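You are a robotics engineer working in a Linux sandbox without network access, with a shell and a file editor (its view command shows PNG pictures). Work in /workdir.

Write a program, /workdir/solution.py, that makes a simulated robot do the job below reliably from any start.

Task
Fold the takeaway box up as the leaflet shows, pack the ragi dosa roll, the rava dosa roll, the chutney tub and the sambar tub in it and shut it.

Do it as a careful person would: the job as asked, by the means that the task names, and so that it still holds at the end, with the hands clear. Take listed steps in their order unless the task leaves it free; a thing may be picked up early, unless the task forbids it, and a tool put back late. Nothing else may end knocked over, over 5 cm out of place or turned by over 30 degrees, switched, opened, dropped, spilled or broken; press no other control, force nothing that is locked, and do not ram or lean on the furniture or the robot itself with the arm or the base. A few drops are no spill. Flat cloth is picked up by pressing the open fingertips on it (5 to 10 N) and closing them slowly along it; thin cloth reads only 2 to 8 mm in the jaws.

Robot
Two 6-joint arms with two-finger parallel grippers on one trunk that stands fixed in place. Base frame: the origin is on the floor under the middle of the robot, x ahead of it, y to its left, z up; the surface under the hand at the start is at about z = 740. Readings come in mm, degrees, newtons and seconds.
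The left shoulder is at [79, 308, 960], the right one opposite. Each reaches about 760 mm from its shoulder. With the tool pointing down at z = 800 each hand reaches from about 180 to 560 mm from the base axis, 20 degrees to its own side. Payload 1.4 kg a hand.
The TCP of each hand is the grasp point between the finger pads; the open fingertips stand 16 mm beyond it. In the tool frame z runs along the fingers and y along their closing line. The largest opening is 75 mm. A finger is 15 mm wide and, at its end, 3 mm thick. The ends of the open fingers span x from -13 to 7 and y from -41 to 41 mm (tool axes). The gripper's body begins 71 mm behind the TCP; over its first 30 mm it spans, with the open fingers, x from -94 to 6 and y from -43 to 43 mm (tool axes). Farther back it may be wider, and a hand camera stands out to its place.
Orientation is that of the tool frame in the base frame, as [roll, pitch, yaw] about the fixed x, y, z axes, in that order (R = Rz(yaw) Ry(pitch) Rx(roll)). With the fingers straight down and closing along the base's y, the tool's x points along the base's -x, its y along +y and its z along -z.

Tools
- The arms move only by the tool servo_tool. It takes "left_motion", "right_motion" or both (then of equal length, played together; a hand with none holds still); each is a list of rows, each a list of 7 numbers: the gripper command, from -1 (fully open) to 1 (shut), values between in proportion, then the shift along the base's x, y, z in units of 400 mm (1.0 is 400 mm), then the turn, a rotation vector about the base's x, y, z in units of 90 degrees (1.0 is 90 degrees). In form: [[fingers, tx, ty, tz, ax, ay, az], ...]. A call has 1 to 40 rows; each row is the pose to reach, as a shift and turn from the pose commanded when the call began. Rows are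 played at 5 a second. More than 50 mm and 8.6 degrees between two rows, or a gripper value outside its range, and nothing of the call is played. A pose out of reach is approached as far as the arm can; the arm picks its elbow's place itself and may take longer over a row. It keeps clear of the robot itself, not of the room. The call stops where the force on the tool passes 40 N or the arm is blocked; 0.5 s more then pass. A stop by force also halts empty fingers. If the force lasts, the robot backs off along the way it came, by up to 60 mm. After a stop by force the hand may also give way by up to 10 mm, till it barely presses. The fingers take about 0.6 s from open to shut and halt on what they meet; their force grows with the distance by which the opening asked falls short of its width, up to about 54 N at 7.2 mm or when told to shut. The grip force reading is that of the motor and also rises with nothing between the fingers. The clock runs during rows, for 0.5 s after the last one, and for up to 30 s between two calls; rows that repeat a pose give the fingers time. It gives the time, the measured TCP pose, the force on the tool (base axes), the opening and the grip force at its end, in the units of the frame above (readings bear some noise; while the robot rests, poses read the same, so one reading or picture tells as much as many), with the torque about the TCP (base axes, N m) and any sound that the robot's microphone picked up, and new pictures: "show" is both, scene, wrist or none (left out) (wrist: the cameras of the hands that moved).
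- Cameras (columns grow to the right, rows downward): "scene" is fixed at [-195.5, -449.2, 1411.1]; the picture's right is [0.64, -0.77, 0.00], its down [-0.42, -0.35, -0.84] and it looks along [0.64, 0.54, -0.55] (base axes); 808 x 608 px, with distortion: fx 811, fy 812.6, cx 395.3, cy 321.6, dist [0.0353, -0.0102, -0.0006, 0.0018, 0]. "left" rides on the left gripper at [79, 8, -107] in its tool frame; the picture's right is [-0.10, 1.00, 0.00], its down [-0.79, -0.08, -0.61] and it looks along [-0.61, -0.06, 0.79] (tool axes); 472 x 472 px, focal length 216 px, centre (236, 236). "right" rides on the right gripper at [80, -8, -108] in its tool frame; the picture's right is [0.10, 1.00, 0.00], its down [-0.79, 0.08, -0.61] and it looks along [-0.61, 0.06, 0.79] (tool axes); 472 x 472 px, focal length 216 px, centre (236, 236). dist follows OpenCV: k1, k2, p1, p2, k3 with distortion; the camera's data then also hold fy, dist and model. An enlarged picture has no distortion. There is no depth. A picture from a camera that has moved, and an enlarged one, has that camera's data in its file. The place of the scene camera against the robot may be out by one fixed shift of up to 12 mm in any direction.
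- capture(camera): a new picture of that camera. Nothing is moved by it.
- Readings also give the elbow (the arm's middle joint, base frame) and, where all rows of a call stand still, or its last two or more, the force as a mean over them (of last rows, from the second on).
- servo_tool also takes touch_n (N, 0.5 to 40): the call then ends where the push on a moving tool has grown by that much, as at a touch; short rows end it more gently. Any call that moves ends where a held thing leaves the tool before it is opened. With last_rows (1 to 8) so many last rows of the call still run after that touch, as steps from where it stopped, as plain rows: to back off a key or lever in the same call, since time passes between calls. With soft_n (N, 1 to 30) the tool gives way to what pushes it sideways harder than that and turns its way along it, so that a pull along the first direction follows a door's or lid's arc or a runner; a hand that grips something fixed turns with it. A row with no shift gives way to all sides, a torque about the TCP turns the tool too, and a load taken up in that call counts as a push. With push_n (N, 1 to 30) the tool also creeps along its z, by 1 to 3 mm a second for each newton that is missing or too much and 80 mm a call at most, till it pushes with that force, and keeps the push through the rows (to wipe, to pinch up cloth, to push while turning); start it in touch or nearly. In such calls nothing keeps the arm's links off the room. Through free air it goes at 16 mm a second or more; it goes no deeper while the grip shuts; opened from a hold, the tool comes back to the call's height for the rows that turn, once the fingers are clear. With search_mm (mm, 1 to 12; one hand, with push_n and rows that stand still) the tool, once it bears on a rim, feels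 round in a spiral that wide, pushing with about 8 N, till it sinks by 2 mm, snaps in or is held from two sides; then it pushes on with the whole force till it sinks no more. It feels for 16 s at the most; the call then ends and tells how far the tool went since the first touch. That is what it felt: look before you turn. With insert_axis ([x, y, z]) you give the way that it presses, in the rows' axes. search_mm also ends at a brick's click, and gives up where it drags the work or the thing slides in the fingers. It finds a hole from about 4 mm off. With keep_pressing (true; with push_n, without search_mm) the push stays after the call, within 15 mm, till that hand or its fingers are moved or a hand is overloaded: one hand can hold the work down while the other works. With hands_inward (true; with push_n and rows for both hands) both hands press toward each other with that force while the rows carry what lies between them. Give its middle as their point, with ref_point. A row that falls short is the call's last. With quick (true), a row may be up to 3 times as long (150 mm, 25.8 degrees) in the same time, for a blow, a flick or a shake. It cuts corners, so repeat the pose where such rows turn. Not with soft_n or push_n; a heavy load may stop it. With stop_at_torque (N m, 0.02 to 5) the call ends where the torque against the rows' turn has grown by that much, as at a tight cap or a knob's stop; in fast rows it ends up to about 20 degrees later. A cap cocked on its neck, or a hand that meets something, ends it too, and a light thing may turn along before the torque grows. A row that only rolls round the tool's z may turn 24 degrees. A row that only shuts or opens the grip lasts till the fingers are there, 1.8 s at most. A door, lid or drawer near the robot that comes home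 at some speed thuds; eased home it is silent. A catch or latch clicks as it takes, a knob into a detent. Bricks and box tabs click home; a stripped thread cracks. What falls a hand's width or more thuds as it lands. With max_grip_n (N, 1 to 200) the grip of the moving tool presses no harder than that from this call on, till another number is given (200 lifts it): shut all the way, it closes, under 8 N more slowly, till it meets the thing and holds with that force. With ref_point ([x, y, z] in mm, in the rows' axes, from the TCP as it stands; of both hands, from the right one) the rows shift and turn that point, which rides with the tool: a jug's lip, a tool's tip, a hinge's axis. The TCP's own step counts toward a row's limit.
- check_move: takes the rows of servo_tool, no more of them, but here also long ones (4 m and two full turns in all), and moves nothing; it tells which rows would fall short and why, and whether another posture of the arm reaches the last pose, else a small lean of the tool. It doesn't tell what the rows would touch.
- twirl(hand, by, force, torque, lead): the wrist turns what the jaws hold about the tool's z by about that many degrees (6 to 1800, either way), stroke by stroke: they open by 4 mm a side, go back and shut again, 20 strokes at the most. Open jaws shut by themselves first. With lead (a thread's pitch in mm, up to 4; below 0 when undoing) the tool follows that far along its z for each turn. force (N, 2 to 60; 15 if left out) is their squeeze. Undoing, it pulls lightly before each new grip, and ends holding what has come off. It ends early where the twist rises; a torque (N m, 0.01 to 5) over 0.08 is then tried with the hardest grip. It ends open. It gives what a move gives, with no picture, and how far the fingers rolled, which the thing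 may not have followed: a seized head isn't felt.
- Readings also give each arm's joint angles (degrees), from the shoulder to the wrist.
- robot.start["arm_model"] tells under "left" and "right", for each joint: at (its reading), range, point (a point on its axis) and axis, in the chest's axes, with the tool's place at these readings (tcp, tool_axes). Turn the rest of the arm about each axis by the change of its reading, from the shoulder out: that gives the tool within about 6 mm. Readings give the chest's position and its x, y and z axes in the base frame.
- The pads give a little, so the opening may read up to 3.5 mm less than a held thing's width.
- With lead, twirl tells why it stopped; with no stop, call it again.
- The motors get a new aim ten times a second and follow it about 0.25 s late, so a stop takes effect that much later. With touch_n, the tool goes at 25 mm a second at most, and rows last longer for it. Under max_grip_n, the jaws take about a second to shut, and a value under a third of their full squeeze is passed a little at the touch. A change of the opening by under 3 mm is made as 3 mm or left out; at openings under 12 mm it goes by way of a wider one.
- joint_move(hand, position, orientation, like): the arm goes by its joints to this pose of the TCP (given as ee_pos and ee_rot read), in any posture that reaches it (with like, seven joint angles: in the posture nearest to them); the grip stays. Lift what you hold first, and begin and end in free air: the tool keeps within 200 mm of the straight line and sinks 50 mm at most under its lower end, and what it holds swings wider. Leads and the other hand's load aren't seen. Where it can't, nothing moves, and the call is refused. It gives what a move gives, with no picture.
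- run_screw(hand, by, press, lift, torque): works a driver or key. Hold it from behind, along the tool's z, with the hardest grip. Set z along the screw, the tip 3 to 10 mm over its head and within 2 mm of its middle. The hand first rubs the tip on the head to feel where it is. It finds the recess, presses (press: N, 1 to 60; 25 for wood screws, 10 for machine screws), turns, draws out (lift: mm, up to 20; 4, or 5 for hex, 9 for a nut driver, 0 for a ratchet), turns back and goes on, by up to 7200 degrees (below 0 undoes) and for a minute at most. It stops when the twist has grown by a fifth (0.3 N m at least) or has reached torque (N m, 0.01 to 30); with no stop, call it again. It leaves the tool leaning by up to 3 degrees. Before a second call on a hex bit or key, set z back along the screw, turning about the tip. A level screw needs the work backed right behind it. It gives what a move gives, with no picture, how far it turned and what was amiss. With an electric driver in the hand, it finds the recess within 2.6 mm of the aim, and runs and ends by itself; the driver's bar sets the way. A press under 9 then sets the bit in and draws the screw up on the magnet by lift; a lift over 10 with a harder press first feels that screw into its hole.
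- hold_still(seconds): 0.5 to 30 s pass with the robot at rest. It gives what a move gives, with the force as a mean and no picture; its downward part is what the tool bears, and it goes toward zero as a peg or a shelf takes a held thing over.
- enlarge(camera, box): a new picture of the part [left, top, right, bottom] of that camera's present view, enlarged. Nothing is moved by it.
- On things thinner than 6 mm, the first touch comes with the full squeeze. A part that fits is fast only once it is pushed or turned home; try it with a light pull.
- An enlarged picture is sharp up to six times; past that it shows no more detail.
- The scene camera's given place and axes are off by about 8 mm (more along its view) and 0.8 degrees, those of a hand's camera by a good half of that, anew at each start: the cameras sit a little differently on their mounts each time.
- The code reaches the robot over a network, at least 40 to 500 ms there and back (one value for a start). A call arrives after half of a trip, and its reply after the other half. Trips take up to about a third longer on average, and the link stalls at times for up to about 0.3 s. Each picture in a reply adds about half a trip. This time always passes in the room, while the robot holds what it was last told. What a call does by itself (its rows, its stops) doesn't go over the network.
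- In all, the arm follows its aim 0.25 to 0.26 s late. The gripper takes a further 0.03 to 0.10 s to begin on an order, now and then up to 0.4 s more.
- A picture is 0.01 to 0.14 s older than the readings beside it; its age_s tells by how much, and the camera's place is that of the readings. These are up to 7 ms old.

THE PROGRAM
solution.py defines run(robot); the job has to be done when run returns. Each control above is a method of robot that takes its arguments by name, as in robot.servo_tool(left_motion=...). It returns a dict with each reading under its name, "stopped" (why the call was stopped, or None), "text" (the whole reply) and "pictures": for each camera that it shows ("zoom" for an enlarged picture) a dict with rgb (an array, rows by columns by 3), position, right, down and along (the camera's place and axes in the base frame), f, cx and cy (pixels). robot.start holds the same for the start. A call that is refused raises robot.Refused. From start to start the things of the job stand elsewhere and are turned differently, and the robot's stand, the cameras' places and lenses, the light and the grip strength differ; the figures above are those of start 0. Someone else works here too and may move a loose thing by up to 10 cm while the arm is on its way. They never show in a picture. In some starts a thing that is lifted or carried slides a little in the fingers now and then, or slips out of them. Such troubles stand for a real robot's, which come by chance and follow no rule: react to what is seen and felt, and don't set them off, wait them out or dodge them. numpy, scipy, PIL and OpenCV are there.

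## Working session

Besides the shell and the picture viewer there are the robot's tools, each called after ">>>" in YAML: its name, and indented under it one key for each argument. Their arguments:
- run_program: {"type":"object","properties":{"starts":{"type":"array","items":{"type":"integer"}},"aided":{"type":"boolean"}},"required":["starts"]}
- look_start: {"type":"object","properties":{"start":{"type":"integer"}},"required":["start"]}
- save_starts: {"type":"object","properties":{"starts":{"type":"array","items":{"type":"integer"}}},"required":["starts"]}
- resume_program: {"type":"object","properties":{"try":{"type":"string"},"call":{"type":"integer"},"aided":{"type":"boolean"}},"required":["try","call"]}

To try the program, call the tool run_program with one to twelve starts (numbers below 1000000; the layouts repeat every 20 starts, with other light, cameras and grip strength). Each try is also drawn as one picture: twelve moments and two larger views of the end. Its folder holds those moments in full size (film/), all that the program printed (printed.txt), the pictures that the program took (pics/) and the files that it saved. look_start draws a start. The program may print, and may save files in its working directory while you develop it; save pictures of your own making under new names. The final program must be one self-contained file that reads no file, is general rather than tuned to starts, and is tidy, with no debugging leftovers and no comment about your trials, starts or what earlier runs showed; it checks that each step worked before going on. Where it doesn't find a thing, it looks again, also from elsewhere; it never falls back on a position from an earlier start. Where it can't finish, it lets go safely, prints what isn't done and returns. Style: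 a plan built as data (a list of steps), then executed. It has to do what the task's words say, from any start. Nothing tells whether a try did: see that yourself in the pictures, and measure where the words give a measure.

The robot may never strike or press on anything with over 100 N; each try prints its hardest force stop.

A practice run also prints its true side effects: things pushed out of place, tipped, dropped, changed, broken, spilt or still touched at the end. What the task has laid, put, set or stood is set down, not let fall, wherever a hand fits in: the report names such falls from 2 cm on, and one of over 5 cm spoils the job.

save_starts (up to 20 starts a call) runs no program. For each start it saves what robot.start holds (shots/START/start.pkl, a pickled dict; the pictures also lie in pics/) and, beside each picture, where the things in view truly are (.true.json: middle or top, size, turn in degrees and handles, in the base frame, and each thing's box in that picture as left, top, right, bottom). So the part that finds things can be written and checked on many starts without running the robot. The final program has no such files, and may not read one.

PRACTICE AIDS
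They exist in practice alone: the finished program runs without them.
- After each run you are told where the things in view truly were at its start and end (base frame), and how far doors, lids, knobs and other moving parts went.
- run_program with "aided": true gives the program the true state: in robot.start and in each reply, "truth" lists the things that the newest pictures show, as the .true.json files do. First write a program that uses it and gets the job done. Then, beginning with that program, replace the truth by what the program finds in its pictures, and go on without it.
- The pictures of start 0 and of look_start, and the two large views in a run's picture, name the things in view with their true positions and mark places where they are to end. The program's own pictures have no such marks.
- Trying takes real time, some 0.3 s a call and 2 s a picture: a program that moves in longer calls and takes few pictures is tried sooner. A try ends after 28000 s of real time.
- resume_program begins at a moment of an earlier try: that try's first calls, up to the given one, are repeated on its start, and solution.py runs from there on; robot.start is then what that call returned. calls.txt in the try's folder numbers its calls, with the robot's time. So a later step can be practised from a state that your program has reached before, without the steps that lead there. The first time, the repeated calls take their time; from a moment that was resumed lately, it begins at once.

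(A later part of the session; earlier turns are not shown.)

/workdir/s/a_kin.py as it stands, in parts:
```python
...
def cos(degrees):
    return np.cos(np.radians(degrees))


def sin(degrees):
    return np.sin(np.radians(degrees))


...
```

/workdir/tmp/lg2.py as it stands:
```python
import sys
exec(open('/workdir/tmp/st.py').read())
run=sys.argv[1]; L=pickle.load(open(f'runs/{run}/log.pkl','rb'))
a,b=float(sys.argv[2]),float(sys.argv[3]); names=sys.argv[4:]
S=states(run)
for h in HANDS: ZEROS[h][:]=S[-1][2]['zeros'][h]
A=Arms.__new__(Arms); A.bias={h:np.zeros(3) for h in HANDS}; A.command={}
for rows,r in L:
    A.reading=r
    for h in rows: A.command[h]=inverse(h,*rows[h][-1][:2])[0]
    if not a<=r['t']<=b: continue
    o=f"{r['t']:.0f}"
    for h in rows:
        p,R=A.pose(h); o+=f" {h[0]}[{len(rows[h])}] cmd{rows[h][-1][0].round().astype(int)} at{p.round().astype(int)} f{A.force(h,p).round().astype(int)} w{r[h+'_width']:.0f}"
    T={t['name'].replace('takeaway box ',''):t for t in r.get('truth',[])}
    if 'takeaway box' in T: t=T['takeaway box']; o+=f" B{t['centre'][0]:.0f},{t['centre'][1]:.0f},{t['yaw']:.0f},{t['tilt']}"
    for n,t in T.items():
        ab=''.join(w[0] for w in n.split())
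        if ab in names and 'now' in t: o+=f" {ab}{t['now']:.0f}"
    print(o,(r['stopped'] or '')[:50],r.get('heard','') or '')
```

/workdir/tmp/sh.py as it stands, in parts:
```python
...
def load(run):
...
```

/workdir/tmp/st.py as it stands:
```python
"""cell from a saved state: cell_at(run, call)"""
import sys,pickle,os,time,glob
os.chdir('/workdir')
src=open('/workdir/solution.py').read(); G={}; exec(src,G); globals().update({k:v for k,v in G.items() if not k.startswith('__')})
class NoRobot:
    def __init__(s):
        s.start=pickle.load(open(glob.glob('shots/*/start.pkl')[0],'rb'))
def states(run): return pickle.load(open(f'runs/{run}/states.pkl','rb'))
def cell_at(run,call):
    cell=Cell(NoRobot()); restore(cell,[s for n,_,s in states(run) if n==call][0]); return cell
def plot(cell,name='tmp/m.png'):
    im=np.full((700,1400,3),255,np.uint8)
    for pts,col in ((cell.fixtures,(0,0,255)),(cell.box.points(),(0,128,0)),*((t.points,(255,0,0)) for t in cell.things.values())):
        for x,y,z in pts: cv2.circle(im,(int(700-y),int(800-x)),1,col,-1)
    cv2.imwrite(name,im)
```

```bash
cd /workdir; cat > tmp/rolls.py <<'E'
import pickle,sys,numpy as np
L=pickle.load(open(f'/workdir/runs/{sys.argv[1]}/log.pkl','rb'))
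last={}
for rows,r in L:
    T={t['name']:t for t in r.get('truth',[])}
    b=T.get('takeaway box')
    o=''
    for n,t in T.items():
        if ('roll' in n or 'tub' in n) and b:
            y=np.radians(b['yaw']); d=np.subtract(t['centre'],b['centre'])
            v=np.array([d[0]*np.cos(y)+d[1]*np.sin(y),-d[0]*np.sin(y)+d[1]*np.cos(y),t['centre'][2],t['tilt'],((t['yaw']-b['yaw']+90)%180-90)*('roll' in n)])
            if max(abs(v[0]),abs(v[1]))<100 and (n not in last or np.abs(v-last[n]).max()>1.9):
                o+=f" {n[:4]}{v.round().astype(int)}"; last[n]=v
    if o:
        A=' '.join(f"{''.join(w[0] for w in n.split()[2:])}{t['now']:.0f}" for n,t in T.items() if 'now' in t and ('lid' in n or 'back' in n))
        print(round(r['t']),list(rows),o,'|',A)
E
python3 tmp/rolls.py 106_start143; grep -A200 "lower" runs/106_start143/detail.txt | cut -c1-220 | grep -vE "spot|arrange" | head -70
```

```text
1123 ['right']  ragi[ 57   4 819  12   0] | rbe89 rlw77 bw47 l37
1125 ['right']  ragi[ 58   5 765  12   1] | rbe89 bw47 lbe90
1126 ['right']  ragi[ 58   5 756  12   1] | rbe89 bw47 lbe90
1128 ['right']  ragi[ 60   5 755   0   1] | rbe89 bw47 lbe90
1164 ['right']  rava[ 13   3 825   1   0] | rbe89 bw47 lbe90
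1166 ['right']  rava[ 12  -1 772   1   0] | rbe89 bw47 lbe90
1167 ['right']  rava[ 12  -1 759   1   0] | rbe89 bw47 lbe90
1169 ['right']  rava[ 12  -1 755   0   0] | rbe89 bw47 lbe90
1239 ['left']  chut[-46  35 829   1   0] | lbe90 llw78 bw47 l37 rbe89
1241 ['left']  chut[-49  37 772   1   0] | lbe90 bw47 rbe89 llw78
1242 ['left']  chut[-50  38 764   1   0] | lbe90 bw47 rbe89 llw78
1244 ['left']  rava[ 13   1 755   0   0] chut[-50  39 757   0   0] | lbe90 bw47 rbe89 llw78
1283 ['left']  samb[-47 -39 827   1   0] | lbe90 llw78 bw47
1285 ['left']  samb[-45 -37 771   1   0] | lbe90 bw47 rbe89
1287 ['left']  samb[-46 -32 762   1   0] | lbe90 bw47 rbe89
1289 ['left']  samb[-44 -29 757   0   0] | lbe90 bw46 rbe89
1342 ['left', 'right']  chut[-47  40 757   0   0] | llw122 rlw104 l42 lf59 lbe90 rbe89 bw60
1348 ['left', 'right']  rava[ 14   4 755   0  -1] | llw124 rlw106 l53 lf59 lbe90
1405 ['right']  ragi[ 62  19 755   0   0] rava[ 14   4 751   1  -1] samb[-45 -25 757   0   0] | bw88 lf135 rbe90 lbe90 l93
[659 t=1330] lower 21 right [ 10 -10 -10] ('left', 63, 0.35, [[0.49, 0.66, 0.57], [-0.76, -0.0, 0.65], [0.43, -0.75, 0.5]]) ('right', 52, 0.35, [[-0.22, 0.74, 0.63], [-0.76, 0.28, -0.59], [-0.61, -0.61, 0.5]])
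[661 t=1333] confirm [366.   9. 267.] [-10.5   4.5  -1.7] [0.77] [-0.1  0.   0.2 -0.1 -0.8 -1.6] fw=91 wt=89 iw=90 bw=44 l=36 lf=67(59) rs=94(89) rlw=81(77) rfe=92 rbe=89 ls=96(91) llw=82(78) lfe=92 lbe=89
[664 t=1338] confirm [369.   4. 268.] [-8.5  0.5 -0.9] [0.8] [ 0.7 -0.1 -0.1 -0.2  0.4  0.1] fw=91 wt=89 iw=90 bw=59 l=42 lf=67(59) rs=93(89) rlw=81(77) rfe=92 rbe=89 ls=96(91) llw=82(78) lfe=92 lbe=89
[668 t=1343] down bw=60 lbe=90 llw=122 ls=91 l=42 lf=59 rbe=89 rlw=104 rs=89 wt=86 [377.0, 8.0, 741.0] [368.5   4.5 268.1] [-8.1  1. ] [-6.4 -1.4]
[669 t=1345] down bw=73 lbe=90 llw=124 ls=91 l=46 lf=59 rbe=89 rlw=107 rs=89 wt=86 [375.0, 11.0, 741.0] [368.5   4.5 268.1] [-8.1  0.5] [-7.5 -1.7]
[670 t=1346] down bw=81 lbe=90 llw=124 ls=91 l=49 lf=59 rbe=89 rlw=106 rs=89 wt=86 [374.0, 12.0, 741.0] [365.    4.6 268.1] [-8.5  0.2] [-7.4 -1.3]
[671 t=1348] down iw=93 lbe=90 lfe=90 llw=124 ls=91 l=53 lf=59 rlw=106 rs=89 wt=86 [372.0, 13.0, 741.0] [361.5   4.7 268.1] [-8.7  0.2] [-7.8 -0.5]
[672 t=1349] down iw=93 lfe=90 llw=124 ls=91 l=58 lf=59 rfe=90 rlw=106 rs=89 wt=86 [372.0, 14.0, 741.0] [358.    4.8 268.1] [-9.   0.6] [-8.3  0.4]
[673 t=1351] down iw=93 lfe=90 llw=124 ls=91 l=65 lf=59 rfe=90 rlw=106 rs=89 wt=86 [370.0, 14.0, 741.0] [354.5   4.9 268.1] [-8.9  0.9] [-9.  1.]
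[682 t=1372] survey [360.  14. 270.] [-9.5 -1.4 -1.1] [0.91, 0.86] fw=91 wt=89 iw=90 bw=89 l=67 lf=57 rs=94(89) rlw=85 rfe=92 rbe=89 ls=96(91) llw=104(89) lfe=92 lbe=89
[682 t=1372] 1372s l 95 (65)
[682 t=1372] shut 14 right [ 30.  332.8   0. ] 52 [[0.89, -0.23, 0.39], [0.0, 0.86, 0.51], [-0.45, -0.45, 0.77]] [-0.0, -0.26, -0.97]
[684 t=1376] confirm [361.  14. 270.] [-8.  -0.9 -0.7] [0.85] [-0.  -0.1 -0.  -0.1 -0.  -1.8] fw=91 wt=89 iw=90 bw=88 l=67 lf=57 rs=94(89) rlw=85 rfe=92 rbe=89 ls=96(91) llw=104(89) lfe=92 lbe=89
[689 t=1385] confirm [354.  14. 270.] [-15.1  -1.2  -1.1] [0.84] [-0.3 -0.  -0.   0.6  0.  -0.3] fw=91 wt=89(86) iw=90 bw=86(90) l=58(54) lf=57 rs=94(89) rlw=85 rfe=92 rbe=89 ls=96(91) llw=104(89) lfe=92 lbe=89
[691 t=1387] confirm [354.  16. 270.] [-14.8   0.8  -0.6] [0.93] [-0.1 -0.  -0.  -0.  -0.2  0.8] fw=91 wt=89(86) iw=90 bw=88 l=56 lf=57 rs=94(89) rlw=85 rfe=92 rbe=89 ls=96(91) llw=104(89) lfe=92 lbe=89
[693 t=1394] in bw=90 fw=90 iw=93 lbe=90 l=71 lf=118 rbe=90 rfe=90 rlw=87 wt=86 [369.0, 15.0, 741.0] [-2.7  8.6]
[694 t=1395] in bw=90 fw=90 iw=93 lbe=90 l=74 lf=119 rbe=90 rfe=90 rlw=88 wt=86 [369.0, 15.0, 741.0] [-3.6  9.1]
[695 t=1396] in bw=90 fw=90 iw=93 lbe=90 l=75 lf=122 rbe=90 rfe=90 rlw=88 wt=86 [369.0, 15.0, 741.0] [-8.   6.1]
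[696 t=1397] in bw=90 fw=90 iw=93 lbe=90 l=76 lf=124 rbe=90 rfe=90 rlw=88 wt=86 [369.0, 15.0, 741.0] [-9.3  6.1]
[697 t=1398] in bw=90 fw=90 iw=93 lbe=90 l=78 lf=125 rbe=90 rfe=90 rlw=88 wt=86 [369.0, 15.0, 741.0] [-9.8  2.5]
[699 t=1402] off bw=86 fw=90 iw=93 lbe=90 l=78 lf=129 rbe=89 rfe=90 rlw=88 wt=86 [366.0, 15.0, 741.0]
[700 t=1405] home bw=88 fw=90 iw=93 lbe=90 lfe=90 l=93 lf=135 rbe=90 rfe=90 wt=86 [367.0, 14.0, 741.0] [-23.6   1.6  -4.4]
[703 t=1414] free bw=86 lbe=89 llw=89 ls=90 l=78 lf=77 rbe=89 rlw=88 rs=89 [366.0, 3.0, 741.0]
[710 t=1428] survey [354.   3. 277.] [-11.7  -0.2  -1.2] [0.94, 0.88] fw=92 wt=89(86) iw=90 bw=84 l=81 lf=77 rs=94(89) rlw=101(88) rfe=92 rbe=89 ls=96(90) llw=93(89) lfe=92 lbe=89
[710 t=1428] 1428s l 75 (78)
[710 t=1428] shut 14 left [-30.  332.8   0. ] 52 [[-0.89, -0.23, 0.39], [0.0, -0.86, -0.51], [0.45, -0.45, 0.77]] [0.0, 0.26, -0.97]
[712 t=1433] confirm [353.   6. 277.] [-12.8   3.4  -1.2] [0.85] [ 0.2 -0.2  0.   0.1 -0.3 -2.9] fw=92 wt=89 iw=90 bw=84 l=80 lf=77 rs=94(89) rlw=101(88) rfe=92 rbe=89 ls=96(90) llw=93(89) lfe=92 lbe=89
[717 t=1441] confirm [351.   2. 277.] [-14.8  -0.6  -0.9] [0.9] [ 0.2  0.1 -0.   0.2  0.4 -1.7] fw=92 wt=89(86) iw=90 bw=84(89) l=79(74) lf=77 rs=94(89) rlw=101(88) rfe=92 rbe=89 ls=96(90) llw=93(89) lfe=92 lbe=89
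[719 t=1444] confirm [355.  -0. 277.] [-11.3  -3.1  -1.2] [0.86] [ 0.2  0.1  0.  -0.3  0.2 -0.4] fw=92 wt=89(86) iw=90 bw=87 l=77 lf=77 rs=94 rlw=101 rfe=92 rbe=89 ls=96 llw=93(89) lfe=92 lbe=89
[721 t=1450] in bw=89 fw=90 iw=93 lbe=90 lfe=90 llw=89 l=72 lf=120 rbe=90 wt=86 [365.0, 3.0, 741.0] [-5.9  8. ]
[722 t=1451] in bw=89 fw=90 iw=93 lbe=90 lfe=90 llw=89 l=74 lf=122 rbe=90 wt=86 [365.0, 3.0, 741.0] [-7.2  8.6]
[723 t=1452] in bw=89 fw=90 iw=93 lbe=90 lfe=90 llw=89 l=75 lf=123 rbe=90 wt=86 [365.0, 3.0, 741.0] [-10.5   5.3]
[724 t=1454] in bw=89 fw=90 iw=93 lbe=90 lfe=90 llw=89 l=77 lf=123 rbe=90 wt=86 [365.0, 3.0, 741.0] [-11.    5.7]
[725 t=1455] in bw=89 fw=90 iw=93 lbe=90 lfe=90 llw=89 l=78 lf=124 rbe=90 wt=86 [365.0, 3.0, 741.0] [-11.5   1.9]
[727 t=1459] off bw=90 fw=90 iw=93 lbe=90 lfe=90 llw=88 l=79 lf=95 rbe=90 wt=86 [363.0, 3.0, 741.0]
[728 t=1462] home bw=89 fw=90 iw=93 lbe=90 lfe=90 llw=88 l=92 lf=88 rbe=90 wt=86 [363.0, 3.0, 741.0] [-4.1  2.9 -3.7]
[731 t=1470] free bw=89 lbe=90 llw=88 ls=90 l=92 lf=88 rbe=90 rlw=88 rs=89 [363.0, 3.0, 741.0]
[738 t=1489] survey [351.   3. 277.] [-11.8  -0.3  -0.8] [0.92, 0.92] fw=92 wt=89(86) iw=90 bw=88 l=92 lf=66 rs=94(89) rlw=84(88) rfe=92 rbe=89 ls=94(90) llw=84(88) lfe=92 lbe=89
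[738 t=1489] 1489s l 90 (92)
```

```bash
cd /workdir; python3 tmp/lg2.py 106_start143 1392 1415 l lf bw | cut -c1-200; echo; for r in runs/106_start* runs/086_start*; do echo $r $(grep -E "\] (off|home|free) " $r/detail.txt | sed -E 's/.*\] (off|home|free) /\1 /; s/(fw|iw|lbe|lfe|rbe|rfe|wt|ls|rs|llw|rlw)=[0-9-]+ //g; s/\[[0-9.]+, [0-9.-]+, 741.0\]//'| tr '\n' '|'); done
```

```text
1394 r[13] cmd[329  -8 846] at[310 -10 840] f[ 5  0 -1] w52 B369,15,-89,0 bw90 lf118 l71  
1395 r[3] cmd[326  -8 838] at[308 -10 831] f[ 5  0 -1] w52 B369,15,-89,0 bw90 lf119 l74  
1396 r[3] cmd[323  -8 829] at[311 -10 824] f[ 5  1 -3] w52 B369,15,-89,0 bw90 lf122 l75  
1397 r[2] cmd[322  -8 825] at[311  -9 820] f[ 5  1 -3] w52 B369,15,-89,0 bw90 lf124 l76  
1398 r[2] cmd[321  -8 820] at[311 -10 815] f[ 5  1 -3] w52 B369,15,-89,0 bw90 lf125 l78  
1401 r[10] cmd[284  -9 842] at[283  -9 840] f[-1 -1  3] w52 B359,15,-90,0 bw87 lf78 l77  
1402 r[4] cmd[303 -15 845] at[287 -12 842] f[ 7  1 -5] w13 B366,15,-88,0 bw86 lf129 l78  
1405 r[13] cmd[294 -24 791] at[279 -13 795] f[ 10   3 -16] w14 B367,14,-88,0 bw88 lf135 l93  
1407 r[7] cmd[303 -15 860] at[285 -14 854] f[ 6  0 -1] w6 B367,14,-88,0 bw88 lf131 l74  
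1411 r[16] cmd[ 290 -400  900] at[ 309 -402  907] f[ -4   0 -15] w0 B366,3,-82,0 bw86 l78  
1414 l[9] cmd[487 -13 827] at[487 -14 829] f[ 0  0 -1] w0 B366,3,-82,0 bw86 l78 lf77  

runs/106_start140
runs/106_start141 off bw=90 l=80 lf=95 |home bw=89 l=92 lf=88 [-4.1 3.3 -4. ]|free bw=89 l=92 lf=88 |
runs/106_start143 off bw=86 l=78 lf=129 |home bw=88 l=93 lf=135 [-23.6 1.6 -4.4]|free bw=86 l=78 lf=77 |off bw=90 l=79 lf=95 |home bw=89 l=92 lf=88 [-4.1 2.9 -3.7]|free bw=89 l=92 lf=88 |
runs/106_start145 off bw=90 l=81 lf=96 |home bw=90 l=91 lf=89 [-3.2 0.4 -3. ]|free bw=90 l=91 lf=89 |
runs/106_start146 off bw=89 l=84 lf=94 |home bw=90 l=92 lf=88 [-2.8 2.3 -3.1]|free bw=90 l=92 lf=88 |
runs/106_start148 off bw=90 l=78 lf=96 |home bw=90 l=90 lf=91 [-2. 0.9 -0.2]|free bw=90 l=90 lf=91 |
runs/106_start150 off bw=90 l=79 lf=96 |home bw=90 l=91 lf=90 [-3.9 -1.1 -3.1]|free bw=90 l=91 |
runs/106_start151 off bw=90 l=81 lf=96 |home bw=90 l=91 lf=90 [-4.5 1.2 -3.4]|free bw=90 l=91 lf=90 |
runs/106_start154 off bw=86 l=75 lf=139 |home bw=87 l=92 lf=146 [378.0, -8.0, 756.0] [ 10.4 -11.3 16.7]|free bw=85 l=73 |off bw=89 l=80 lf=95 |home bw=90 l=90 lf=90 [-0.4 0.8 -1.9]|free bw=87 l=86 lf=91 |off bw=87 l=86 lf=91 |home bw=90 l=90 lf=90 [-1.9 2.9 -1.9]|free bw=88 l=90 lf=90 |off bw=88 l=90 lf=90 |home bw=89 l=91 lf=90 [-2.1 0.7 -2.1]|free bw=87 l=89 lf=90 |off bw=87 l=89 lf=90 |home bw=89 l=91 lf=90 [-1.5 -1.9 -2.1]|free bw=87 l=89 lf=90 |off bw=87 l=89 lf=90 |home bw=89 l=91 lf=90 [-2.6 -0.3 -1.1]|free bw=87 l=90 lf=90 |
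runs/106_start155
runs/106_start156 off bw=88 l=81 lf=94 |home bw=90 l=91 lf=89 [-2.3 -5. -5.8]|free bw=90 l=91 |
runs/106_start159 off bw=90 l=81 lf=95 |home bw=90 l=91 lf=89 [-1.5 -2.3 -2.5]|free bw=90 l=91 lf=89 |
runs/086_start100 off bw=88 l=83 lf=93 |home bw=88 l=93 lf=87 [-1.5 5. -3.6]|free bw=88 l=93 lf=87 |
runs/086_start104 off bw=90 l=79 lf=96 |home bw=90 l=90 lf=90 [-2.3 -2. -2.1]|free bw=90 l=91 lf=90 |
runs/086_start112 off bw=87 l=85 lf=92 |home bw=88 l=93 lf=87 [-1.5 3.3 -3.7]|free bw=88 l=93 lf=87 |
runs/086_start115 off bw=90 l=80 lf=96 |home bw=90 l=92 lf=89 [-4.8 -3.1 -3.6]|free bw=90 l=92 |
runs/086_start118 off bw=90 l=82 lf=96 |home bw=90 l=91 lf=90 [-3. 2.2 -3.1]|free bw=90 l=91 lf=90 |
runs/086_start122 off bw=90 l=80 lf=96 |home bw=90 l=90 lf=90 [-1.8 -2.1 -3.7]|free bw=90 l=90 lf=90 |
runs/086_start123 off bw=87 l=85 lf=92 |home bw=88 l=93 lf=87 [-2.8 -0.8 -2. ]|free bw=88 l=93 lf=87 |
runs/086_start127 off bw=89 l=81 lf=95 |home bw=90 l=92 lf=88 [-1.8 0.9 -5.6]|free bw=90 l=92 lf=88 |
runs/086_start129 off bw=90 l=79 lf=96 |home bw=90 l=91 lf=89 [-3.9 -4.1 -2.7]|free bw=90 l=91 lf=89 |
runs/086_start133 off bw=90 l=79 lf=96 |home bw=90 l=91 lf=89 [-2.8 2.6 -3.4]|free bw=90 l=91 lf=89 |
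runs/086_start137 off bw=90 l=78 lf=96 |home bw=90 l=91 lf=89 [-4.8 -2.2 -3.3]|free bw=90 l=91 |
runs/086_start139
```

```bash
cd /workdir; cat runs/106_start154/printed.txt; grep -A300 "\] lower" runs/106_start154/detail.txt | cut -c1-200 | grep -vE "spot" | sed -E 's/(fw|iw|lbe|lfe|rbe|rfe|wt|ls|rs)=[0-9()-]+ ?//g' | head -120
```

```text
169s ls 91 (91) | 270s rs 92 (90) | 331s rfe 86 (90) | 391s lbe 84 (83) | 459s rbe 30 (31) | 512s rbe 90 (90) | 573s lfe 83 (86) | 691s fw 87 (90) | 757s bw 45 (45) | 844s llw 43 (42) | 905s rlw 57 (55) | 979s rlw 78 (77) | 1055s llw 77 (77) | 1114s lf 59 (60) | 1210s lf 67 (62) | 1257s rdr -4 | 1301s rdr -1 | 1346s ct -3 | 1391s st -2 | 1457s l 95 (66) | 1567s l 68 (73) | 1654s l 83 (86) | 1722s l 87 (90) | 1791s l 86 (89) | 1860s l 86 (89) | 1930s l 87 (90) | The box is folded, packed and shut.
[667 t=1412] lower 20 right [ 20 -20 -20] ('left', 63, 0.35, [[0.49, 0.66, 0.57], [-0.76, -0.0, 0.65], [0.43, -0.75, 0.5]]) ('right', 52, 0.35, [[-0.49, 0.66, 0.57], [-0.76, -0.0, -0.65], [-0.43, -0.7
[669 t=1415] confirm [368.   3. 268.] [2.3 4.5 2.3] [0.61] [ 0.1  0.1  0.1 -0.3 -0.2  0.9] bw=42 l=34 lf=69(62) rlw=81(77) llw=81(77) 
[669 t=1415] confirm [368.   3. 268.] [2.  4.5 2.3] [0.62] [ 0.1  0.1  0.1 -0.3 -0.2  0.2] bw=41 l=34 lf=69(62) rlw=81(77) llw=81(77) 
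[672 t=1422] confirm [368.   1. 267.] [1.7 3.3 0.2] [0.75] [ 0.4 -0.   0.   0.1  0.1  0.9] bw=61 l=41(44) lf=69(62) rlw=81(77) llw=81(77) 
[676 t=1427] down bw=61 llw=119 l=42 lf=62 rlw=116 [366.0, -3.0, 741.0] [367.7   1.3 267.2] [-11.7  -0.9] [-7.4  1.9]
[677 t=1429] down bw=73 llw=119 l=46 lf=62 rlw=116 [365.0, -2.0, 741.0] [367.7   1.3 267.2] [-11.5   0.9] [-8.6  1.3]
[678 t=1430] down bw=81 llw=119 l=48 lf=62 rlw=116 [364.0, -2.0, 741.0] [364.2   1.4 267.2] [-13.3  -0. ] [-8.2  2.8]
[679 t=1432] down llw=118 l=51 lf=62 rlw=116 [363.0, -2.0, 741.0] [360.7   1.6 267.2] [-12.    0.5] [-9.4  2.8]
[680 t=1433] down llw=117 l=56 lf=62 rlw=115 [363.0, -2.0, 741.0] [357.2   1.8 267.2] [-13.6  -0.2] [-10.1   2.1]
[681 t=1435] down llw=119 l=62 lf=62 rlw=115 [362.0, -1.0, 741.0] [353.7   1.9 267.2] [-14.3   1. ] [-10.4   3.1]
[690 t=1457] survey [367.   4. 266.] [5.5 3.6 0.5] [0.82, 0.9] bw=93 l=64 lf=60 rlw=85 llw=104(88) 
[690 t=1457] 1457s l 95 (66)
[690 t=1457] arrange lid [366.5   3.6 266.5] 18 None
[690 t=1457] shut 14 left [-30.  332.8   0. ] 52 [[-0.89, -0.23, 0.39], [0.0, -0.86, -0.51], [0.45, -0.45, 0.77]] [0.22, 0.13, -0.97]
[692 t=1462] confirm [367.   4. 266.] [5.8 3.9 0.3] [0.84] [ 0.1 -0.1  0.  -0.  -0.  -1.1] bw=93 l=64 lf=60 rlw=85 llw=104(88) 
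[697 t=1472] confirm [359.   2. 266.] [-1.6  1.7 -0.2] [0.92] [ 0.2 -0.1  0.   0.7  0.2 -0.9] bw=93 l=62 lf=61 rlw=85 llw=104(88) 
[699 t=1474] confirm [360.   0. 266.] [-1.3  0.1  0.1] [0.92] [ 0.3 -0.2  0.  -0.   0.2  0.1] bw=92 l=62 lf=60 rlw=85 llw=104(88) 
[701 t=1480] in bw=90 llw=88 l=69 lf=121 [361.0, 0.0, 741.0] [-2.1  9.5]
[702 t=1481] in bw=90 llw=88 l=70 lf=124 [361.0, 0.0, 741.0] [-6.5  9.5]
[703 t=1482] in bw=90 llw=88 l=74 lf=126 [361.0, 0.0, 741.0] [-7.9  5.8]
[704 t=1484] in bw=90 llw=88 l=75 lf=127 [361.0, 0.0, 741.0] [-8.8  6.6]
[705 t=1485] in bw=90 llw=88 l=77 lf=128 [361.0, 0.0, 741.0] [-9.8  2.4]
[707 t=1490] off bw=86 llw=88 l=75 lf=139 [357.0, 0.0, 741.0]
[708 t=1493] home bw=87 llw=88 l=92 lf=146 [378.0, -8.0, 756.0] [ 10.4 -11.3  16.7]
[712 t=1504] free bw=85 llw=88 l=73 rlw=88 [386.0, 103.0, 741.0]
[719 t=1519] survey [389. 115. 317.] [ 2.9 12.1 90.4] [0.62, 0.41] bw=79 l=89(73) lf=61(90) rlw=65(88) llw=95(88) 
[725 t=1537] survey [388. 114. 317.] [ 1.7 11.4 90.5] [0.63, 0.42, 0.58, 0.6] bw=80 l=88(73) lf=65(90) rlw=65(88) llw=95(88) 
[731 t=1567] survey [387. 107. 228.] [1.2 4.2 0.7] [0.9, 0.9, 0.91, 0.92, 0.84, 0.89] bw=87 l=71 lf=91 rlw=87 llw=108(88) 
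[731 t=1567] 1567s l 68 (73)
[731 t=1567] arrange lid [387.2 107.2 227.7] 16 None
[731 t=1567] shut 12 left [-30.  332.8   0. ] 52 [[0.64, -0.31, 0.7], [-0.15, 0.85, 0.51], [-0.75, -0.43, 0.5]] [0.23, 0.41, -0.88]
[733 t=1600] confirm [389. 108. 228.] [3.3 4.9 1. ] [0.81] [-0.  -0.1  0.  -0.2 -0.1 -0.9] bw=87 l=71 lf=91 rlw=87 llw=108(88) 
[738 t=1610] confirm [385. 110. 226.] [-0.9  7.4 -1.2] [0.93] [-0.  -0.1  0.1  0.4 -0.2 -0.3] bw=88 l=70 lf=91 rlw=87 llw=108(88) 
[740 t=1613] confirm [385. 108. 227.] [-0.8  4.8  0.2] [0.76] [-0.  -0.1 -0.  -0.   0.2  0. ] bw=87 l=72 lf=91 rlw=87 llw=108(88) 
[742 t=1618] in bw=86 llw=88 l=74 lf=115 [393.0, 95.0, 741.0] [-11.7   5. ]
[743 t=1619] in bw=86 llw=88 l=75 lf=118 [393.0, 95.0, 741.0] [-14.3   6.4]
[744 t=1621] in bw=86 llw=88 l=76 lf=118 [394.0, 95.0, 741.0] [-16.7   4.4]
[745 t=1622] in bw=86 llw=88 l=78 lf=119 [394.0, 95.0, 741.0] [-16.9   4.3]
[746 t=1623] in bw=86 llw=88 l=79 lf=120 [394.0, 94.0, 741.0] [-17.9   1.3]
[748 t=1628] off bw=89 llw=88 l=80 lf=95 [393.0, 95.0, 741.0]
[749 t=1631] home bw=90 llw=88 l=90 lf=90 [393.0, 95.0, 741.0] [-0.4  0.8 -1.9]
[752 t=1639] free bw=87 llw=88 l=86 lf=91 rlw=88 [393.0, 95.0, 741.0]
[759 t=1654] survey [395. 100. 228.] [1.9 5.2 0.7] [0.89, 0.88] bw=89 l=84 lf=98(91) rlw=101(88) llw=79(88) 
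[759 t=1654] 1654s l 83 (86)
[759 t=1654] arrange lid [394.9 100.2 227.7] 17 None
[759 t=1654] shut 13 left [-30.  332.8   0. ] 63 [[0.49, -0.24, 0.84], [-0.31, 0.85, 0.43], [-0.81, -0.47, 0.34]] [0.32, 0.56, -0.77]
[761 t=1660] confirm [397. 101. 228.] [4.2 6.  0.8] [0.81] [-0.   0.   0.  -0.2 -0.1 -0.2] bw=89 l=84 lf=98(91) rlw=101(88) llw=79(88) 
[766 t=1670] confirm [394. 100. 227.] [1.3 4.8 0.2] [0.83] [ 0.  -0.1  0.   0.3  0.1 -0.8] bw=89 l=84 lf=98(91) rlw=101(88) llw=79(88) 
[768 t=1673] confirm [392.  97. 228.] [-1.4  2.4  0.9] [0.77] [ 0.2 -0.4  0.   0.2  0.2 -1.5] bw=89 l=85 lf=98(91) rlw=101 llw=79(88) 
[769 t=1675] off bw=87 llw=88 l=86 lf=91 [393.0, 95.0, 741.0]
[770 t=1678] home bw=90 llw=88 l=90 lf=90 [393.0, 95.0, 741.0] [-1.9  2.9 -1.9]
[773 t=1687] free bw=88 llw=88 l=90 lf=90 rlw=88 [393.0, 95.0, 741.0]
[788 t=1722] survey [395.  99. 228.] [2.3 4.4 0.6] [0.91, 0.91, 0.92, 0.9] bw=91 l=85(90) lf=77(90) rlw=83(88) llw=80(88) 
[788 t=1722] 1722s l 87 (90)
[788 t=1722] arrange lid [395.3  99.4 227.6] 17 None
[788 t=1722] shut 13 left [-30.  332.8   0. ] 63 [[0.49, -0.24, 0.84], [-0.31, 0.85, 0.43], [-0.81, -0.47, 0.34]] [0.32, 0.56, -0.77]
[790 t=1728] confirm [399. 100. 228.] [6.  5.3 0.8] [0.83] [-0.   0.   0.  -0.3 -0.1 -0.3] bw=91(88) l=85(90) lf=77(90) rlw=83(88) llw=80(88) 
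[795 t=1738] confirm [397.  99. 227.] [3.6 4.2 0.4] [0.82] [ 0.  -0.1  0.   0.2  0.1 -0.7] bw=92(88) l=86(90) lf=77 rlw=83(88) llw=80(88) lbe
[797 t=1742] confirm [394.  99. 228.] [0.8 3.6 0.6] [0.73] [ 0.3 -0.4  0.   0.2  0.1 -0.3] bw=91(88) l=86(90) lf=77(90) rlw=83 llw=80(88) lbe
[797 t=1742] confirm [394.  99. 228.] [0.8 3.6 0.6] [0.73] [ 0.3 -0.4  0.   0.2  0.1 -0.3] bw=91(88) l=86(90) lf=83(90) rlw=83 llw=80(88) lbe
[798 t=1744] off bw=88 llw=88 l=90 lf=90 [393.0, 95.0, 741.0]
[799 t=1747] home bw=89 llw=88 l=91 lf=90 [393.0, 95.0, 741.0] [-2.1  0.7 -2.1]
[802 t=1756] free bw=87 llw=88 l=89 lf=90 rlw=88 [393.0, 95.0, 741.0]
[817 t=1791] survey [395. 100. 228.] [2.3 4.6 0.6] [0.91, 0.91, 0.92, 0.89] bw=91 l=85(89) lf=93 rlw=83(88) llw=80(88) 
[817 t=1791] 1791s l 86 (89)
[817 t=1791] arrange lid [395.3  99.6 227.6] 17 None
[817 t=1791] shut 13 left [-30.  332.8   0. ] 63 [[0.49, -0.24, 0.84], [-0.31, 0.85, 0.43], [-0.81, -0.47, 0.34]] [0.32, 0.56, -0.77]
[819 t=1797] confirm [399. 100. 228.] [6.  5.  0.8] [0.83] [-0.   0.1  0.  -0.3 -0.  -0.3] bw=91(87) l=85(89) lf=93 rlw=83(88) llw=80(88) lbe
[824 t=1807] confirm [397.  99. 227.] [3.8 4.  0.3] [0.83] [ 0.  -0.1  0.   0.2  0.1 -0.9] bw=91(87) l=86(89) lf=93 rlw=83(88) llw=80(88) lbe
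[826 t=1811] confirm [395.  99. 227.] [2.  4.4 0.5] [0.71] [ 0.2 -0.4  0.   0.2 -0.  -0. ] bw=91(87) l=86(89) lf=93(90) rlw=83 llw=80(88) lbe
[826 t=1811] confirm [395.  99. 227.] [2.  4.4 0.5] [0.71] [ 0.2 -0.4  0.   0.2 -0.  -0. ] bw=91(87) l=86(89) lf=93(90) rlw=83 llw=80(88) lbe
[827 t=1813] off bw=87 llw=88 l=89 lf=90 [393.0, 95.0, 741.0]
[828 t=1816] home bw=89 llw=88 l=91 lf=90 [393.0, 95.0, 741.0] [-1.5 -1.9 -2.1]
[831 t=1825] free bw=87 llw=88 l=89 lf=90 rlw=88 [393.0, 95.0, 741.0]
[846 t=1860] survey [394. 100. 228.] [1.  4.6 0.7] [0.89, 0.89, 0.92, 0.91] bw=90 l=86 lf=75(90) rlw=83(88) llw=80(88) 
[846 t=1860] 1860s l 86 (89)
[846 t=1860] arrange lid [394.   99.6 227.7] 17 None
[846 t=1860] shut 13 left [-30.  332.8   0. ] 63 [[0.49, -0.24, 0.84], [-0.31, 0.85, 0.43], [-0.81, -0.47, 0.34]] [0.32, 0.56, -0.77]
[848 t=1866] confirm [397. 101. 228.] [4.3 5.8 0.9] [0.84] [-0.   0.   0.  -0.3 -0.1 -0.3] bw=90 l=86 lf=75(90) rlw=83(88) llw=80(88) 
[853 t=1876] confirm [395. 100. 228.] [2.4 4.8 0.6] [0.84] [ 0.  -0.1  0.   0.2  0.1 -0.7] bw=90 l=87 lf=75 rlw=83(88) llw=80(88) 
[855 t=1880] confirm [395.  99. 228.] [2.3 4.3 0.9] [0.68] [ 0.3 -0.3 -0.   0.   0.  -0.3] bw=90 l=87 lf=75(90) rlw=83 llw=80(88) 
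[855 t=1880] confirm [395.  99. 228.] [2.3 4.3 0.9] [0.68] [ 0.3 -0.3 -0.   0.   0.  -0.3] bw=90 l=87 lf=75(90) rlw=83 llw=80(88) 
[856 t=1882] off bw=87 llw=88 l=89 lf=90 [393.0, 95.0, 741.0]
[857 t=1885] home bw=89 llw=88 l=91 lf=90 [393.0, 95.0, 741.0] [-2.6 -0.3 -1.1]
[860 t=1894] free bw=87 llw=88 l=90 lf=90 rlw=88 [393.0, 95.0, 741.0]
[875 t=1930] survey [394. 100. 228.] [0.5 5.1 0.6] [0.9, 0.91, 0.91, 0.91] bw=89 l=88 lf=91 rlw=83(88) llw=79(88) 
[875 t=1930] 1930s l 87 (90)
```

```bash
cd /workdir; cat tmp/st.py; cat runs/106_start155/printed.txt; grep -nE "pack|held|  at |arrange" runs/106_start155/detail.txt | tail -22; cat s/a_kin.py
```

```text
"""cell from a saved state: cell_at(run, call)"""
import sys,pickle,os,time,glob
os.chdir('/workdir')
src=open('/workdir/solution.py').read(); G={}; exec(src,G); globals().update({k:v for k,v in G.items() if not k.startswith('__')})
class NoRobot:
    def __init__(s):
        s.start=pickle.load(open(glob.glob('shots/*/start.pkl')[0],'rb'))
def states(run): return pickle.load(open(f'runs/{run}/states.pkl','rb'))
def cell_at(run,call):
    cell=Cell(NoRobot()); restore(cell,[s for n,_,s in states(run) if n==call][0]); return cell
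def plot(cell,name='tmp/m.png'):
    im=np.full((700,1400,3),255,np.uint8)
    for pts,col in ((cell.fixtures,(0,0,255)),(cell.box.points(),(0,128,0)),*((t.points,(255,0,0)) for t in cell.things.values())):
        for x,y,z in pts: cv2.circle(im,(int(700-y),int(800-x)),1,col,-1)
    cv2.imwrite(name,im)
153s rs 89 (89) | 250s ls 88 (88) | 321s lbe 86 (86) | 377s lfe 86 (88) | 426s rbe 31 (31) | 476s rbe 89 (90) | 524s rfe 10 (11) | 575s rfe 88 (91) | front wall: the finger jams against the front
652s fw -0 (0) | 760s fw 89 (90) | 833s bw 45 (45) | 910s llw 46 (45) | 979s llw 80 (78) | 1052s rlw 51 (50) | 1131s rlw 71 (71) | 1184s lf 60 (61) | 1232s rdr -4 | rava dosa roll: the right hand has no free way
1284s rdr -1000 | rava dosa roll: the right hand has no free way
1337s rdr -1000 | rava dosa roll: the right hand has no free way
1390s rdr -1000 | rava dosa roll: the right hand has no free way
1444s rdr -1000 | rava dosa roll: the right hand has no free way
1496s rdr -1000 | rava dosa roll: the right hand has no free way
1550s rdr -1000 | rava dosa roll: the right hand has no free way
1603s rdr -1000 | Stopped, as it did not come out as it should. Not done: pack the rava dosa roll; pack the chutney tub; pack the sambar tub; lower the lid, wings inside; shut the lid, flap inside
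345:[686 t=1296]   held 27.8 3.5
346:[690 t=1303]   at 27.8 3.2 [0.2 0.4 0.2]
353:[705 t=1337] arrange rava dosa roll [345.6  16.9 260.1] 33 None
354:[705 t=1337] pack rava dosa roll right 29 [-0.  -0.3 -1. ] [-0.1 -0.5 10.2]
357:[713 t=1349]   held 26.9 4.9
358:[717 t=1356]   at 26.9 4.9 [-0.  -0.3 -1.4]
365:[732 t=1390] arrange rava dosa roll [345.3  17.  260.1] 31 None
366:[732 t=1390] pack rava dosa roll right 27 [-0.  -0.3 -1. ] [-0.1 -0.5 10.2]
369:[740 t=1402]   held 27.0 4.6
370:[744 t=1410]   at 27.0 4.9 [-0.1 -0.1 -0.9]
377:[759 t=1444] arrange rava dosa roll [345.4  16.9 260. ] 27 None
378:[759 t=1444] pack rava dosa roll right 23 [-0.  -0.3 -1. ] [-0.1 -0.5 10.2]
381:[766 t=1455]   held 28.0 3.1
382:[770 t=1463]   at 28.0 3.2 [ 0.2  0.3 -0.1]
389:[785 t=1496] arrange rava dosa roll [344.9  16.8 260.1] 29 None
390:[785 t=1496] pack rava dosa roll right 25 [-0.  -0.3 -1. ] [-0.1 -0.5 10.2]
393:[793 t=1508]   held 27.0 5.0
394:[797 t=1516]   at 27.0 5.7 [-0.  -0.2 -0.6]
401:[812 t=1550] arrange rava dosa roll [345.2  16.9 260. ] 30 None
402:[812 t=1550] pack rava dosa roll right 26 [-0.  -0.3 -1. ] [-0.1 -0.5 10.2]
405:[819 t=1561]   held 28.0 3.3
406:[823 t=1569]   at 28.0 3.4 [ 0.2  0.4 -0.5]
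"""Fold a takeaway box, pack two dosa rolls and two tubs in it, and shut it.

Lengths are in mm, angles in degrees (joint angles in radians), forces in N.
A hand's pose is the point between its fingertips and the tool's axes.
"""
import collections
import contextlib
import itertools
import re

import cv2
import numpy as np
from scipy.spatial import cKDTree
from scipy.spatial.transform import Rotation

# ---------------------------------------------------------------- geometry

UP = np.array([0.0, 0.0, 1.0])


def cos(degrees):
    return np.cos(np.radians(degrees))


def sin(degrees):
    return np.sin(np.radians(degrees))


def wrap(degrees):
    return (degrees + 180) % 360 - 180


def dot(a, b):
    return np.sum(a * b, axis=-1)


def norm(v):
    return np.linalg.norm(v, axis=-1)


def unit(v):
    return np.asarray(v, float) / norm(v)[..., None]


def times(k, v):
    return np.asarray(k)[..., None] * v


def mix(a, b, degrees):
    """The direction that lies so many degrees from a toward b."""
    return times(cos(degrees), a) + times(sin(degrees), b)


def heading(degrees):
    return mix(np.array([1.0, 0, 0]), np.array([0, 1.0, 0]), degrees)


def turn(axis, degrees):
    return Rotation.from_rotvec(times(np.radians(degrees), unit(axis))).as_matrix()


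def aim(z, x):
    """Tool axes with the fingers along z and the camera toward x."""
    z, x = np.broadcast_arrays(unit(z), x)
    x = unit(x - times(dot(x, z), z))
    return np.stack([x, np.cross(z, x), z], axis=-1)


# -------------------------------------------------------------------- arms

HANDS = ("left", "right")
OTHER = {"left": "right", "right": "left"}
SHOULDER = {"left": np.array([60.0, 300, 960]), "right": np.array([60.0, -300, 960])}
OFFSET, UPPER_ARM, FOREARM, WRIST, CRANK = 20.0, 264.0, 252.2, 73.9, np.radians(13.8)
HAND = np.array([44.0, 0, 182.4])
TIP = np.array([0, 0, 16.0])
OPEN = 75.0
LIMITS = np.radians([[-110, 110], [-88, 118], [-90, 170], [-88, 88], [-88, 88], [-118, 118]])
STIFFNESS = np.array([280.0, 300, 280, 17, 15, 10])
FLEX = np.array([0.25, 0.25, 0.25, 0.1, 0.1, 0.1])  # share of a joint's lag by which its link bends unseen
ZEROS = {hand: np.zeros(6) for hand in HANDS}  # how far each joint stands beyond its reading, as the cameras tell
TRUNK = np.array([[(30, 0, 864), (140, 420, 28)], [(30, 0, 790), (128, 150, 60)]])  # chest and stand: middle, half size
BARRED = {hand: [] for hand in HANDS}  # postures that have not served in the present step

# Balls that cover a hand: x, y, distance behind the tips, radius, and the
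# radius that the robot's own collision check keeps free.
FINGER_BALLS = np.array([(0, 2, 6, 6, 8), (-3, 3, 18, 9, 10), (-9, 3, 33, 12, 15), (-22, 6, 60, 17, 24),
                         (3, 2, 36, 9, 9), (6, 3, 56, 12, 12), (-8, 8, 72, 15, 15), (-55, 12, 80, 19, 20)], float)
BODY_BALLS = np.array([(-20, 20, 104, 25, 28), (-20, -20, 104, 25, 28), (-68, 20, 104, 26, 28),
                       (-68, -20, 104, 26, 28), (-44, 0, 145, 34, 34), (-44, 0, 185, 40, 42),
                       (80, 0, 123, 25, 26), (45, 0, 143, 12, 12), (15, 0, 160, 12, 12)], float)
JAW_SIDE = np.r_[np.tile([1, -1], len(FINGER_BALLS)), np.zeros(len(BODY_BALLS))]
HAND_BALLS = np.vstack([ball * [1, side, 1, 1, 1] for ball in FINGER_BALLS for side in (1, -1)] + [BODY_BALLS])
# Balls that cover the forearm: how far from the elbow, how far above the line to the wrist, and the same two radii.
FOREARM_BALLS = np.array([(252, 0, 54, 54), (180, 10, 40, 50), (110, 20, 40, 60), (30, 30, 50, 72), (0, 0, 50, 50)], float)
ARM_RADII = np.vstack([(40, 40), FOREARM_BALLS[:, 2:], [(36, 36)] * 3])  # wrist motor, forearm, upper arm
BEHIND = np.r_[HAND_BALLS[:, 2], [200] * len(ARM_RADII)]
RADII, GUARD_RADII = np.vstack([HAND_BALLS[:, 3:], ARM_RADII]).T


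def inverse(hand, tip, R, true=True):
    """Joint readings for these poses (true ones, or as the robot reckons them), and how much reach is left."""
    d = tip - R @ HAND - SHOULDER[hand]
    azimuth = np.arctan2(d[..., 1], d[..., 0])
    out = heading(np.degrees(azimuth))
    side = np.cross(UP, out)
    z, x = R[..., 2], R[..., 0]
    link = unit(z - times(dot(z, side), side))
    d = d - WRIST * link - OFFSET * out
    span = norm(d)
    rise = np.arctan2(d[..., 2], dot(d, out)) + np.arccos(
        np.clip((UPPER_ARM ** 2 + span ** 2 - FOREARM ** 2) / (2 * UPPER_ARM * span), -1, 1))
    fore = np.arctan2(d[..., 2] - UPPER_ARM * np.sin(rise), dot(d, out) - UPPER_ARM * np.cos(rise))
    pitch = (fore - np.arctan2(link[..., 2], dot(link, out)) - CRANK + np.pi) % (2 * np.pi) - np.pi
    x0 = np.cross(side, link)
    q = [azimuth, np.pi / 2 - rise, rise - fore + CRANK, pitch, np.arcsin(np.clip(dot(z, side), -1, 1)),
         np.arctan2(dot(np.cross(x0, x), z), dot(x0, x))]
    return np.stack(q, axis=-1) - true * ZEROS[hand], UPPER_ARM + FOREARM - span


def forward(hand, q, true=True):
    """Tip, tool axes, and a point on each joint's axis with that axis."""
    q = np.moveaxis(np.degrees(q + true * ZEROS[hand]), -1, 0)
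    out = heading(q[0])
    side = np.cross(UP, out)
    fore = 90 - q[1] - q[2] + np.degrees(CRANK)
    link = mix(out, UP, 90 - q[1] - q[2] - q[3])
    shoulder = SHOULDER[hand] + OFFSET * out
    elbow = shoulder + UPPER_ARM * mix(out, UP, 90 - q[1])
    pitch = elbow + FOREARM * mix(out, UP, fore)
    wrist = pitch + WRIST * link
    z, x0 = mix(link, side, q[4]), np.cross(side, link)
    R = aim(z, mix(x0, np.cross(z, x0), q[5]))
    points = np.stack(np.broadcast_arrays(SHOULDER[hand], shoulder, elbow, pitch, wrist, wrist), axis=-2)
    axes = np.stack(np.broadcast_arrays(UP, side, side, side, -x0, z), axis=-2)
    return wrist + R @ HAND, R, points, axes


def levers(hand, q, at):
    """Joint torques (N m) for each newton along x, y and z at a point."""
    _, _, points, axes = forward(hand, q)
    return np.cross(axes, np.asarray(at)[..., None, :] - points) / 1000


def pushing(hand, tip, R, force, at=None):
    """The pose to command so that the soft arm, held at this pose, pushes with this force."""
    q, _ = inverse(hand, tip, R)
    torque = dot(levers(hand, q, tip if at is None else at), np.asarray(force, float)[..., None, :])
    return forward(hand, q + torque / STIFFNESS * (1 + FLEX))[:2]


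def overhang(R, way=-UP):
    """How far the foremost corner of the shut fingers lies beyond their tip, downward or in some other direction."""
    x, y = R[..., 0] @ way, R[..., 1] @ way
    return np.maximum(7 * x, -13 * x) + 3 * np.abs(y)


def body(hand, tip, R, width):
    """Centres of the balls that cover the arm, and its margin to joint ends, reach, trunk and its own shoulder."""
    q, reach = inverse(hand, tip, R)
    _, _, points, axes = forward(hand, q)
    local = HAND_BALLS[:, :3] * [1, 1, -1] + times(times(np.asarray(width) / 2, JAW_SIDE), np.array([0, 1, 0]))
    on_hand = np.asarray(tip)[..., None, :] + local @ np.swapaxes(R, -1, -2)
    shoulder, elbow, pitch = (points[..., joint, :] for joint in (1, 2, 3))
    along = unit(pitch - elbow)
    on_arm = [points[..., 4, :] + 66 * axes[..., 4, :],
              *(elbow + far * along + high * np.cross(along, axes[..., 2, :]) for far, high in FOREARM_BALLS[:, :2]),
              *(shoulder + (elbow - shoulder) * k for k in (0.85, 0.68, 0.5))]
    balls = np.concatenate([on_hand, np.stack(on_arm, axis=-2)], axis=-2)
    margins = [reach, 2 * np.degrees(np.minimum(q - LIMITS[:, 0], LIMITS[:, 1] - q)).min(axis=-1),
               (norm(on_hand - shoulder[..., None, :]) - HAND_BALLS[:, 4]).min(axis=-1) - 50]
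    margins += [(norm(np.maximum(np.abs(balls - middle) - half, 0)) - GUARD_RADII).min(axis=-1) - 15 for middle, half in TRUNK]
    margins += [np.degrees(norm(q - barred)) - 8 for barred in BARRED[hand]]
    return balls, np.minimum.reduce(margins)


def arm_gap(balls, others):
    """Room between one arm in each of its poses and the other in the worst of its poses."""
    flat, gaps = balls.reshape(-1, 3), np.inf
    for other in others.reshape(-1, len(RADII), 3):
        squares = dot(flat, flat) + dot(other, other)[:, None] - 2 * other @ flat.T
        gaps = np.minimum(gaps, (np.sqrt(np.abs(squares)) - GUARD_RADII[:, None]).min(axis=0))
    return (gaps.reshape(balls.shape[:-1]) - GUARD_RADII).min(axis=-1) - 12


def clearance(balls, tree, skip_fingertips=False):
    """Room between an arm and a cloud of points."""
    room = np.full(balls.shape[:-2], 45.0)
    for part in (RADII < 20) & (BEHIND > 25 * skip_fingertips), (RADII >= 20) & (RADII < 30), RADII >= 30:
        distances = tree.query(balls[..., part, :], distance_upper_bound=RADII[part].max() + 45)[0]
        room = np.minimum(room, (distances - RADII[part]).min(axis=-1))
    return room
```

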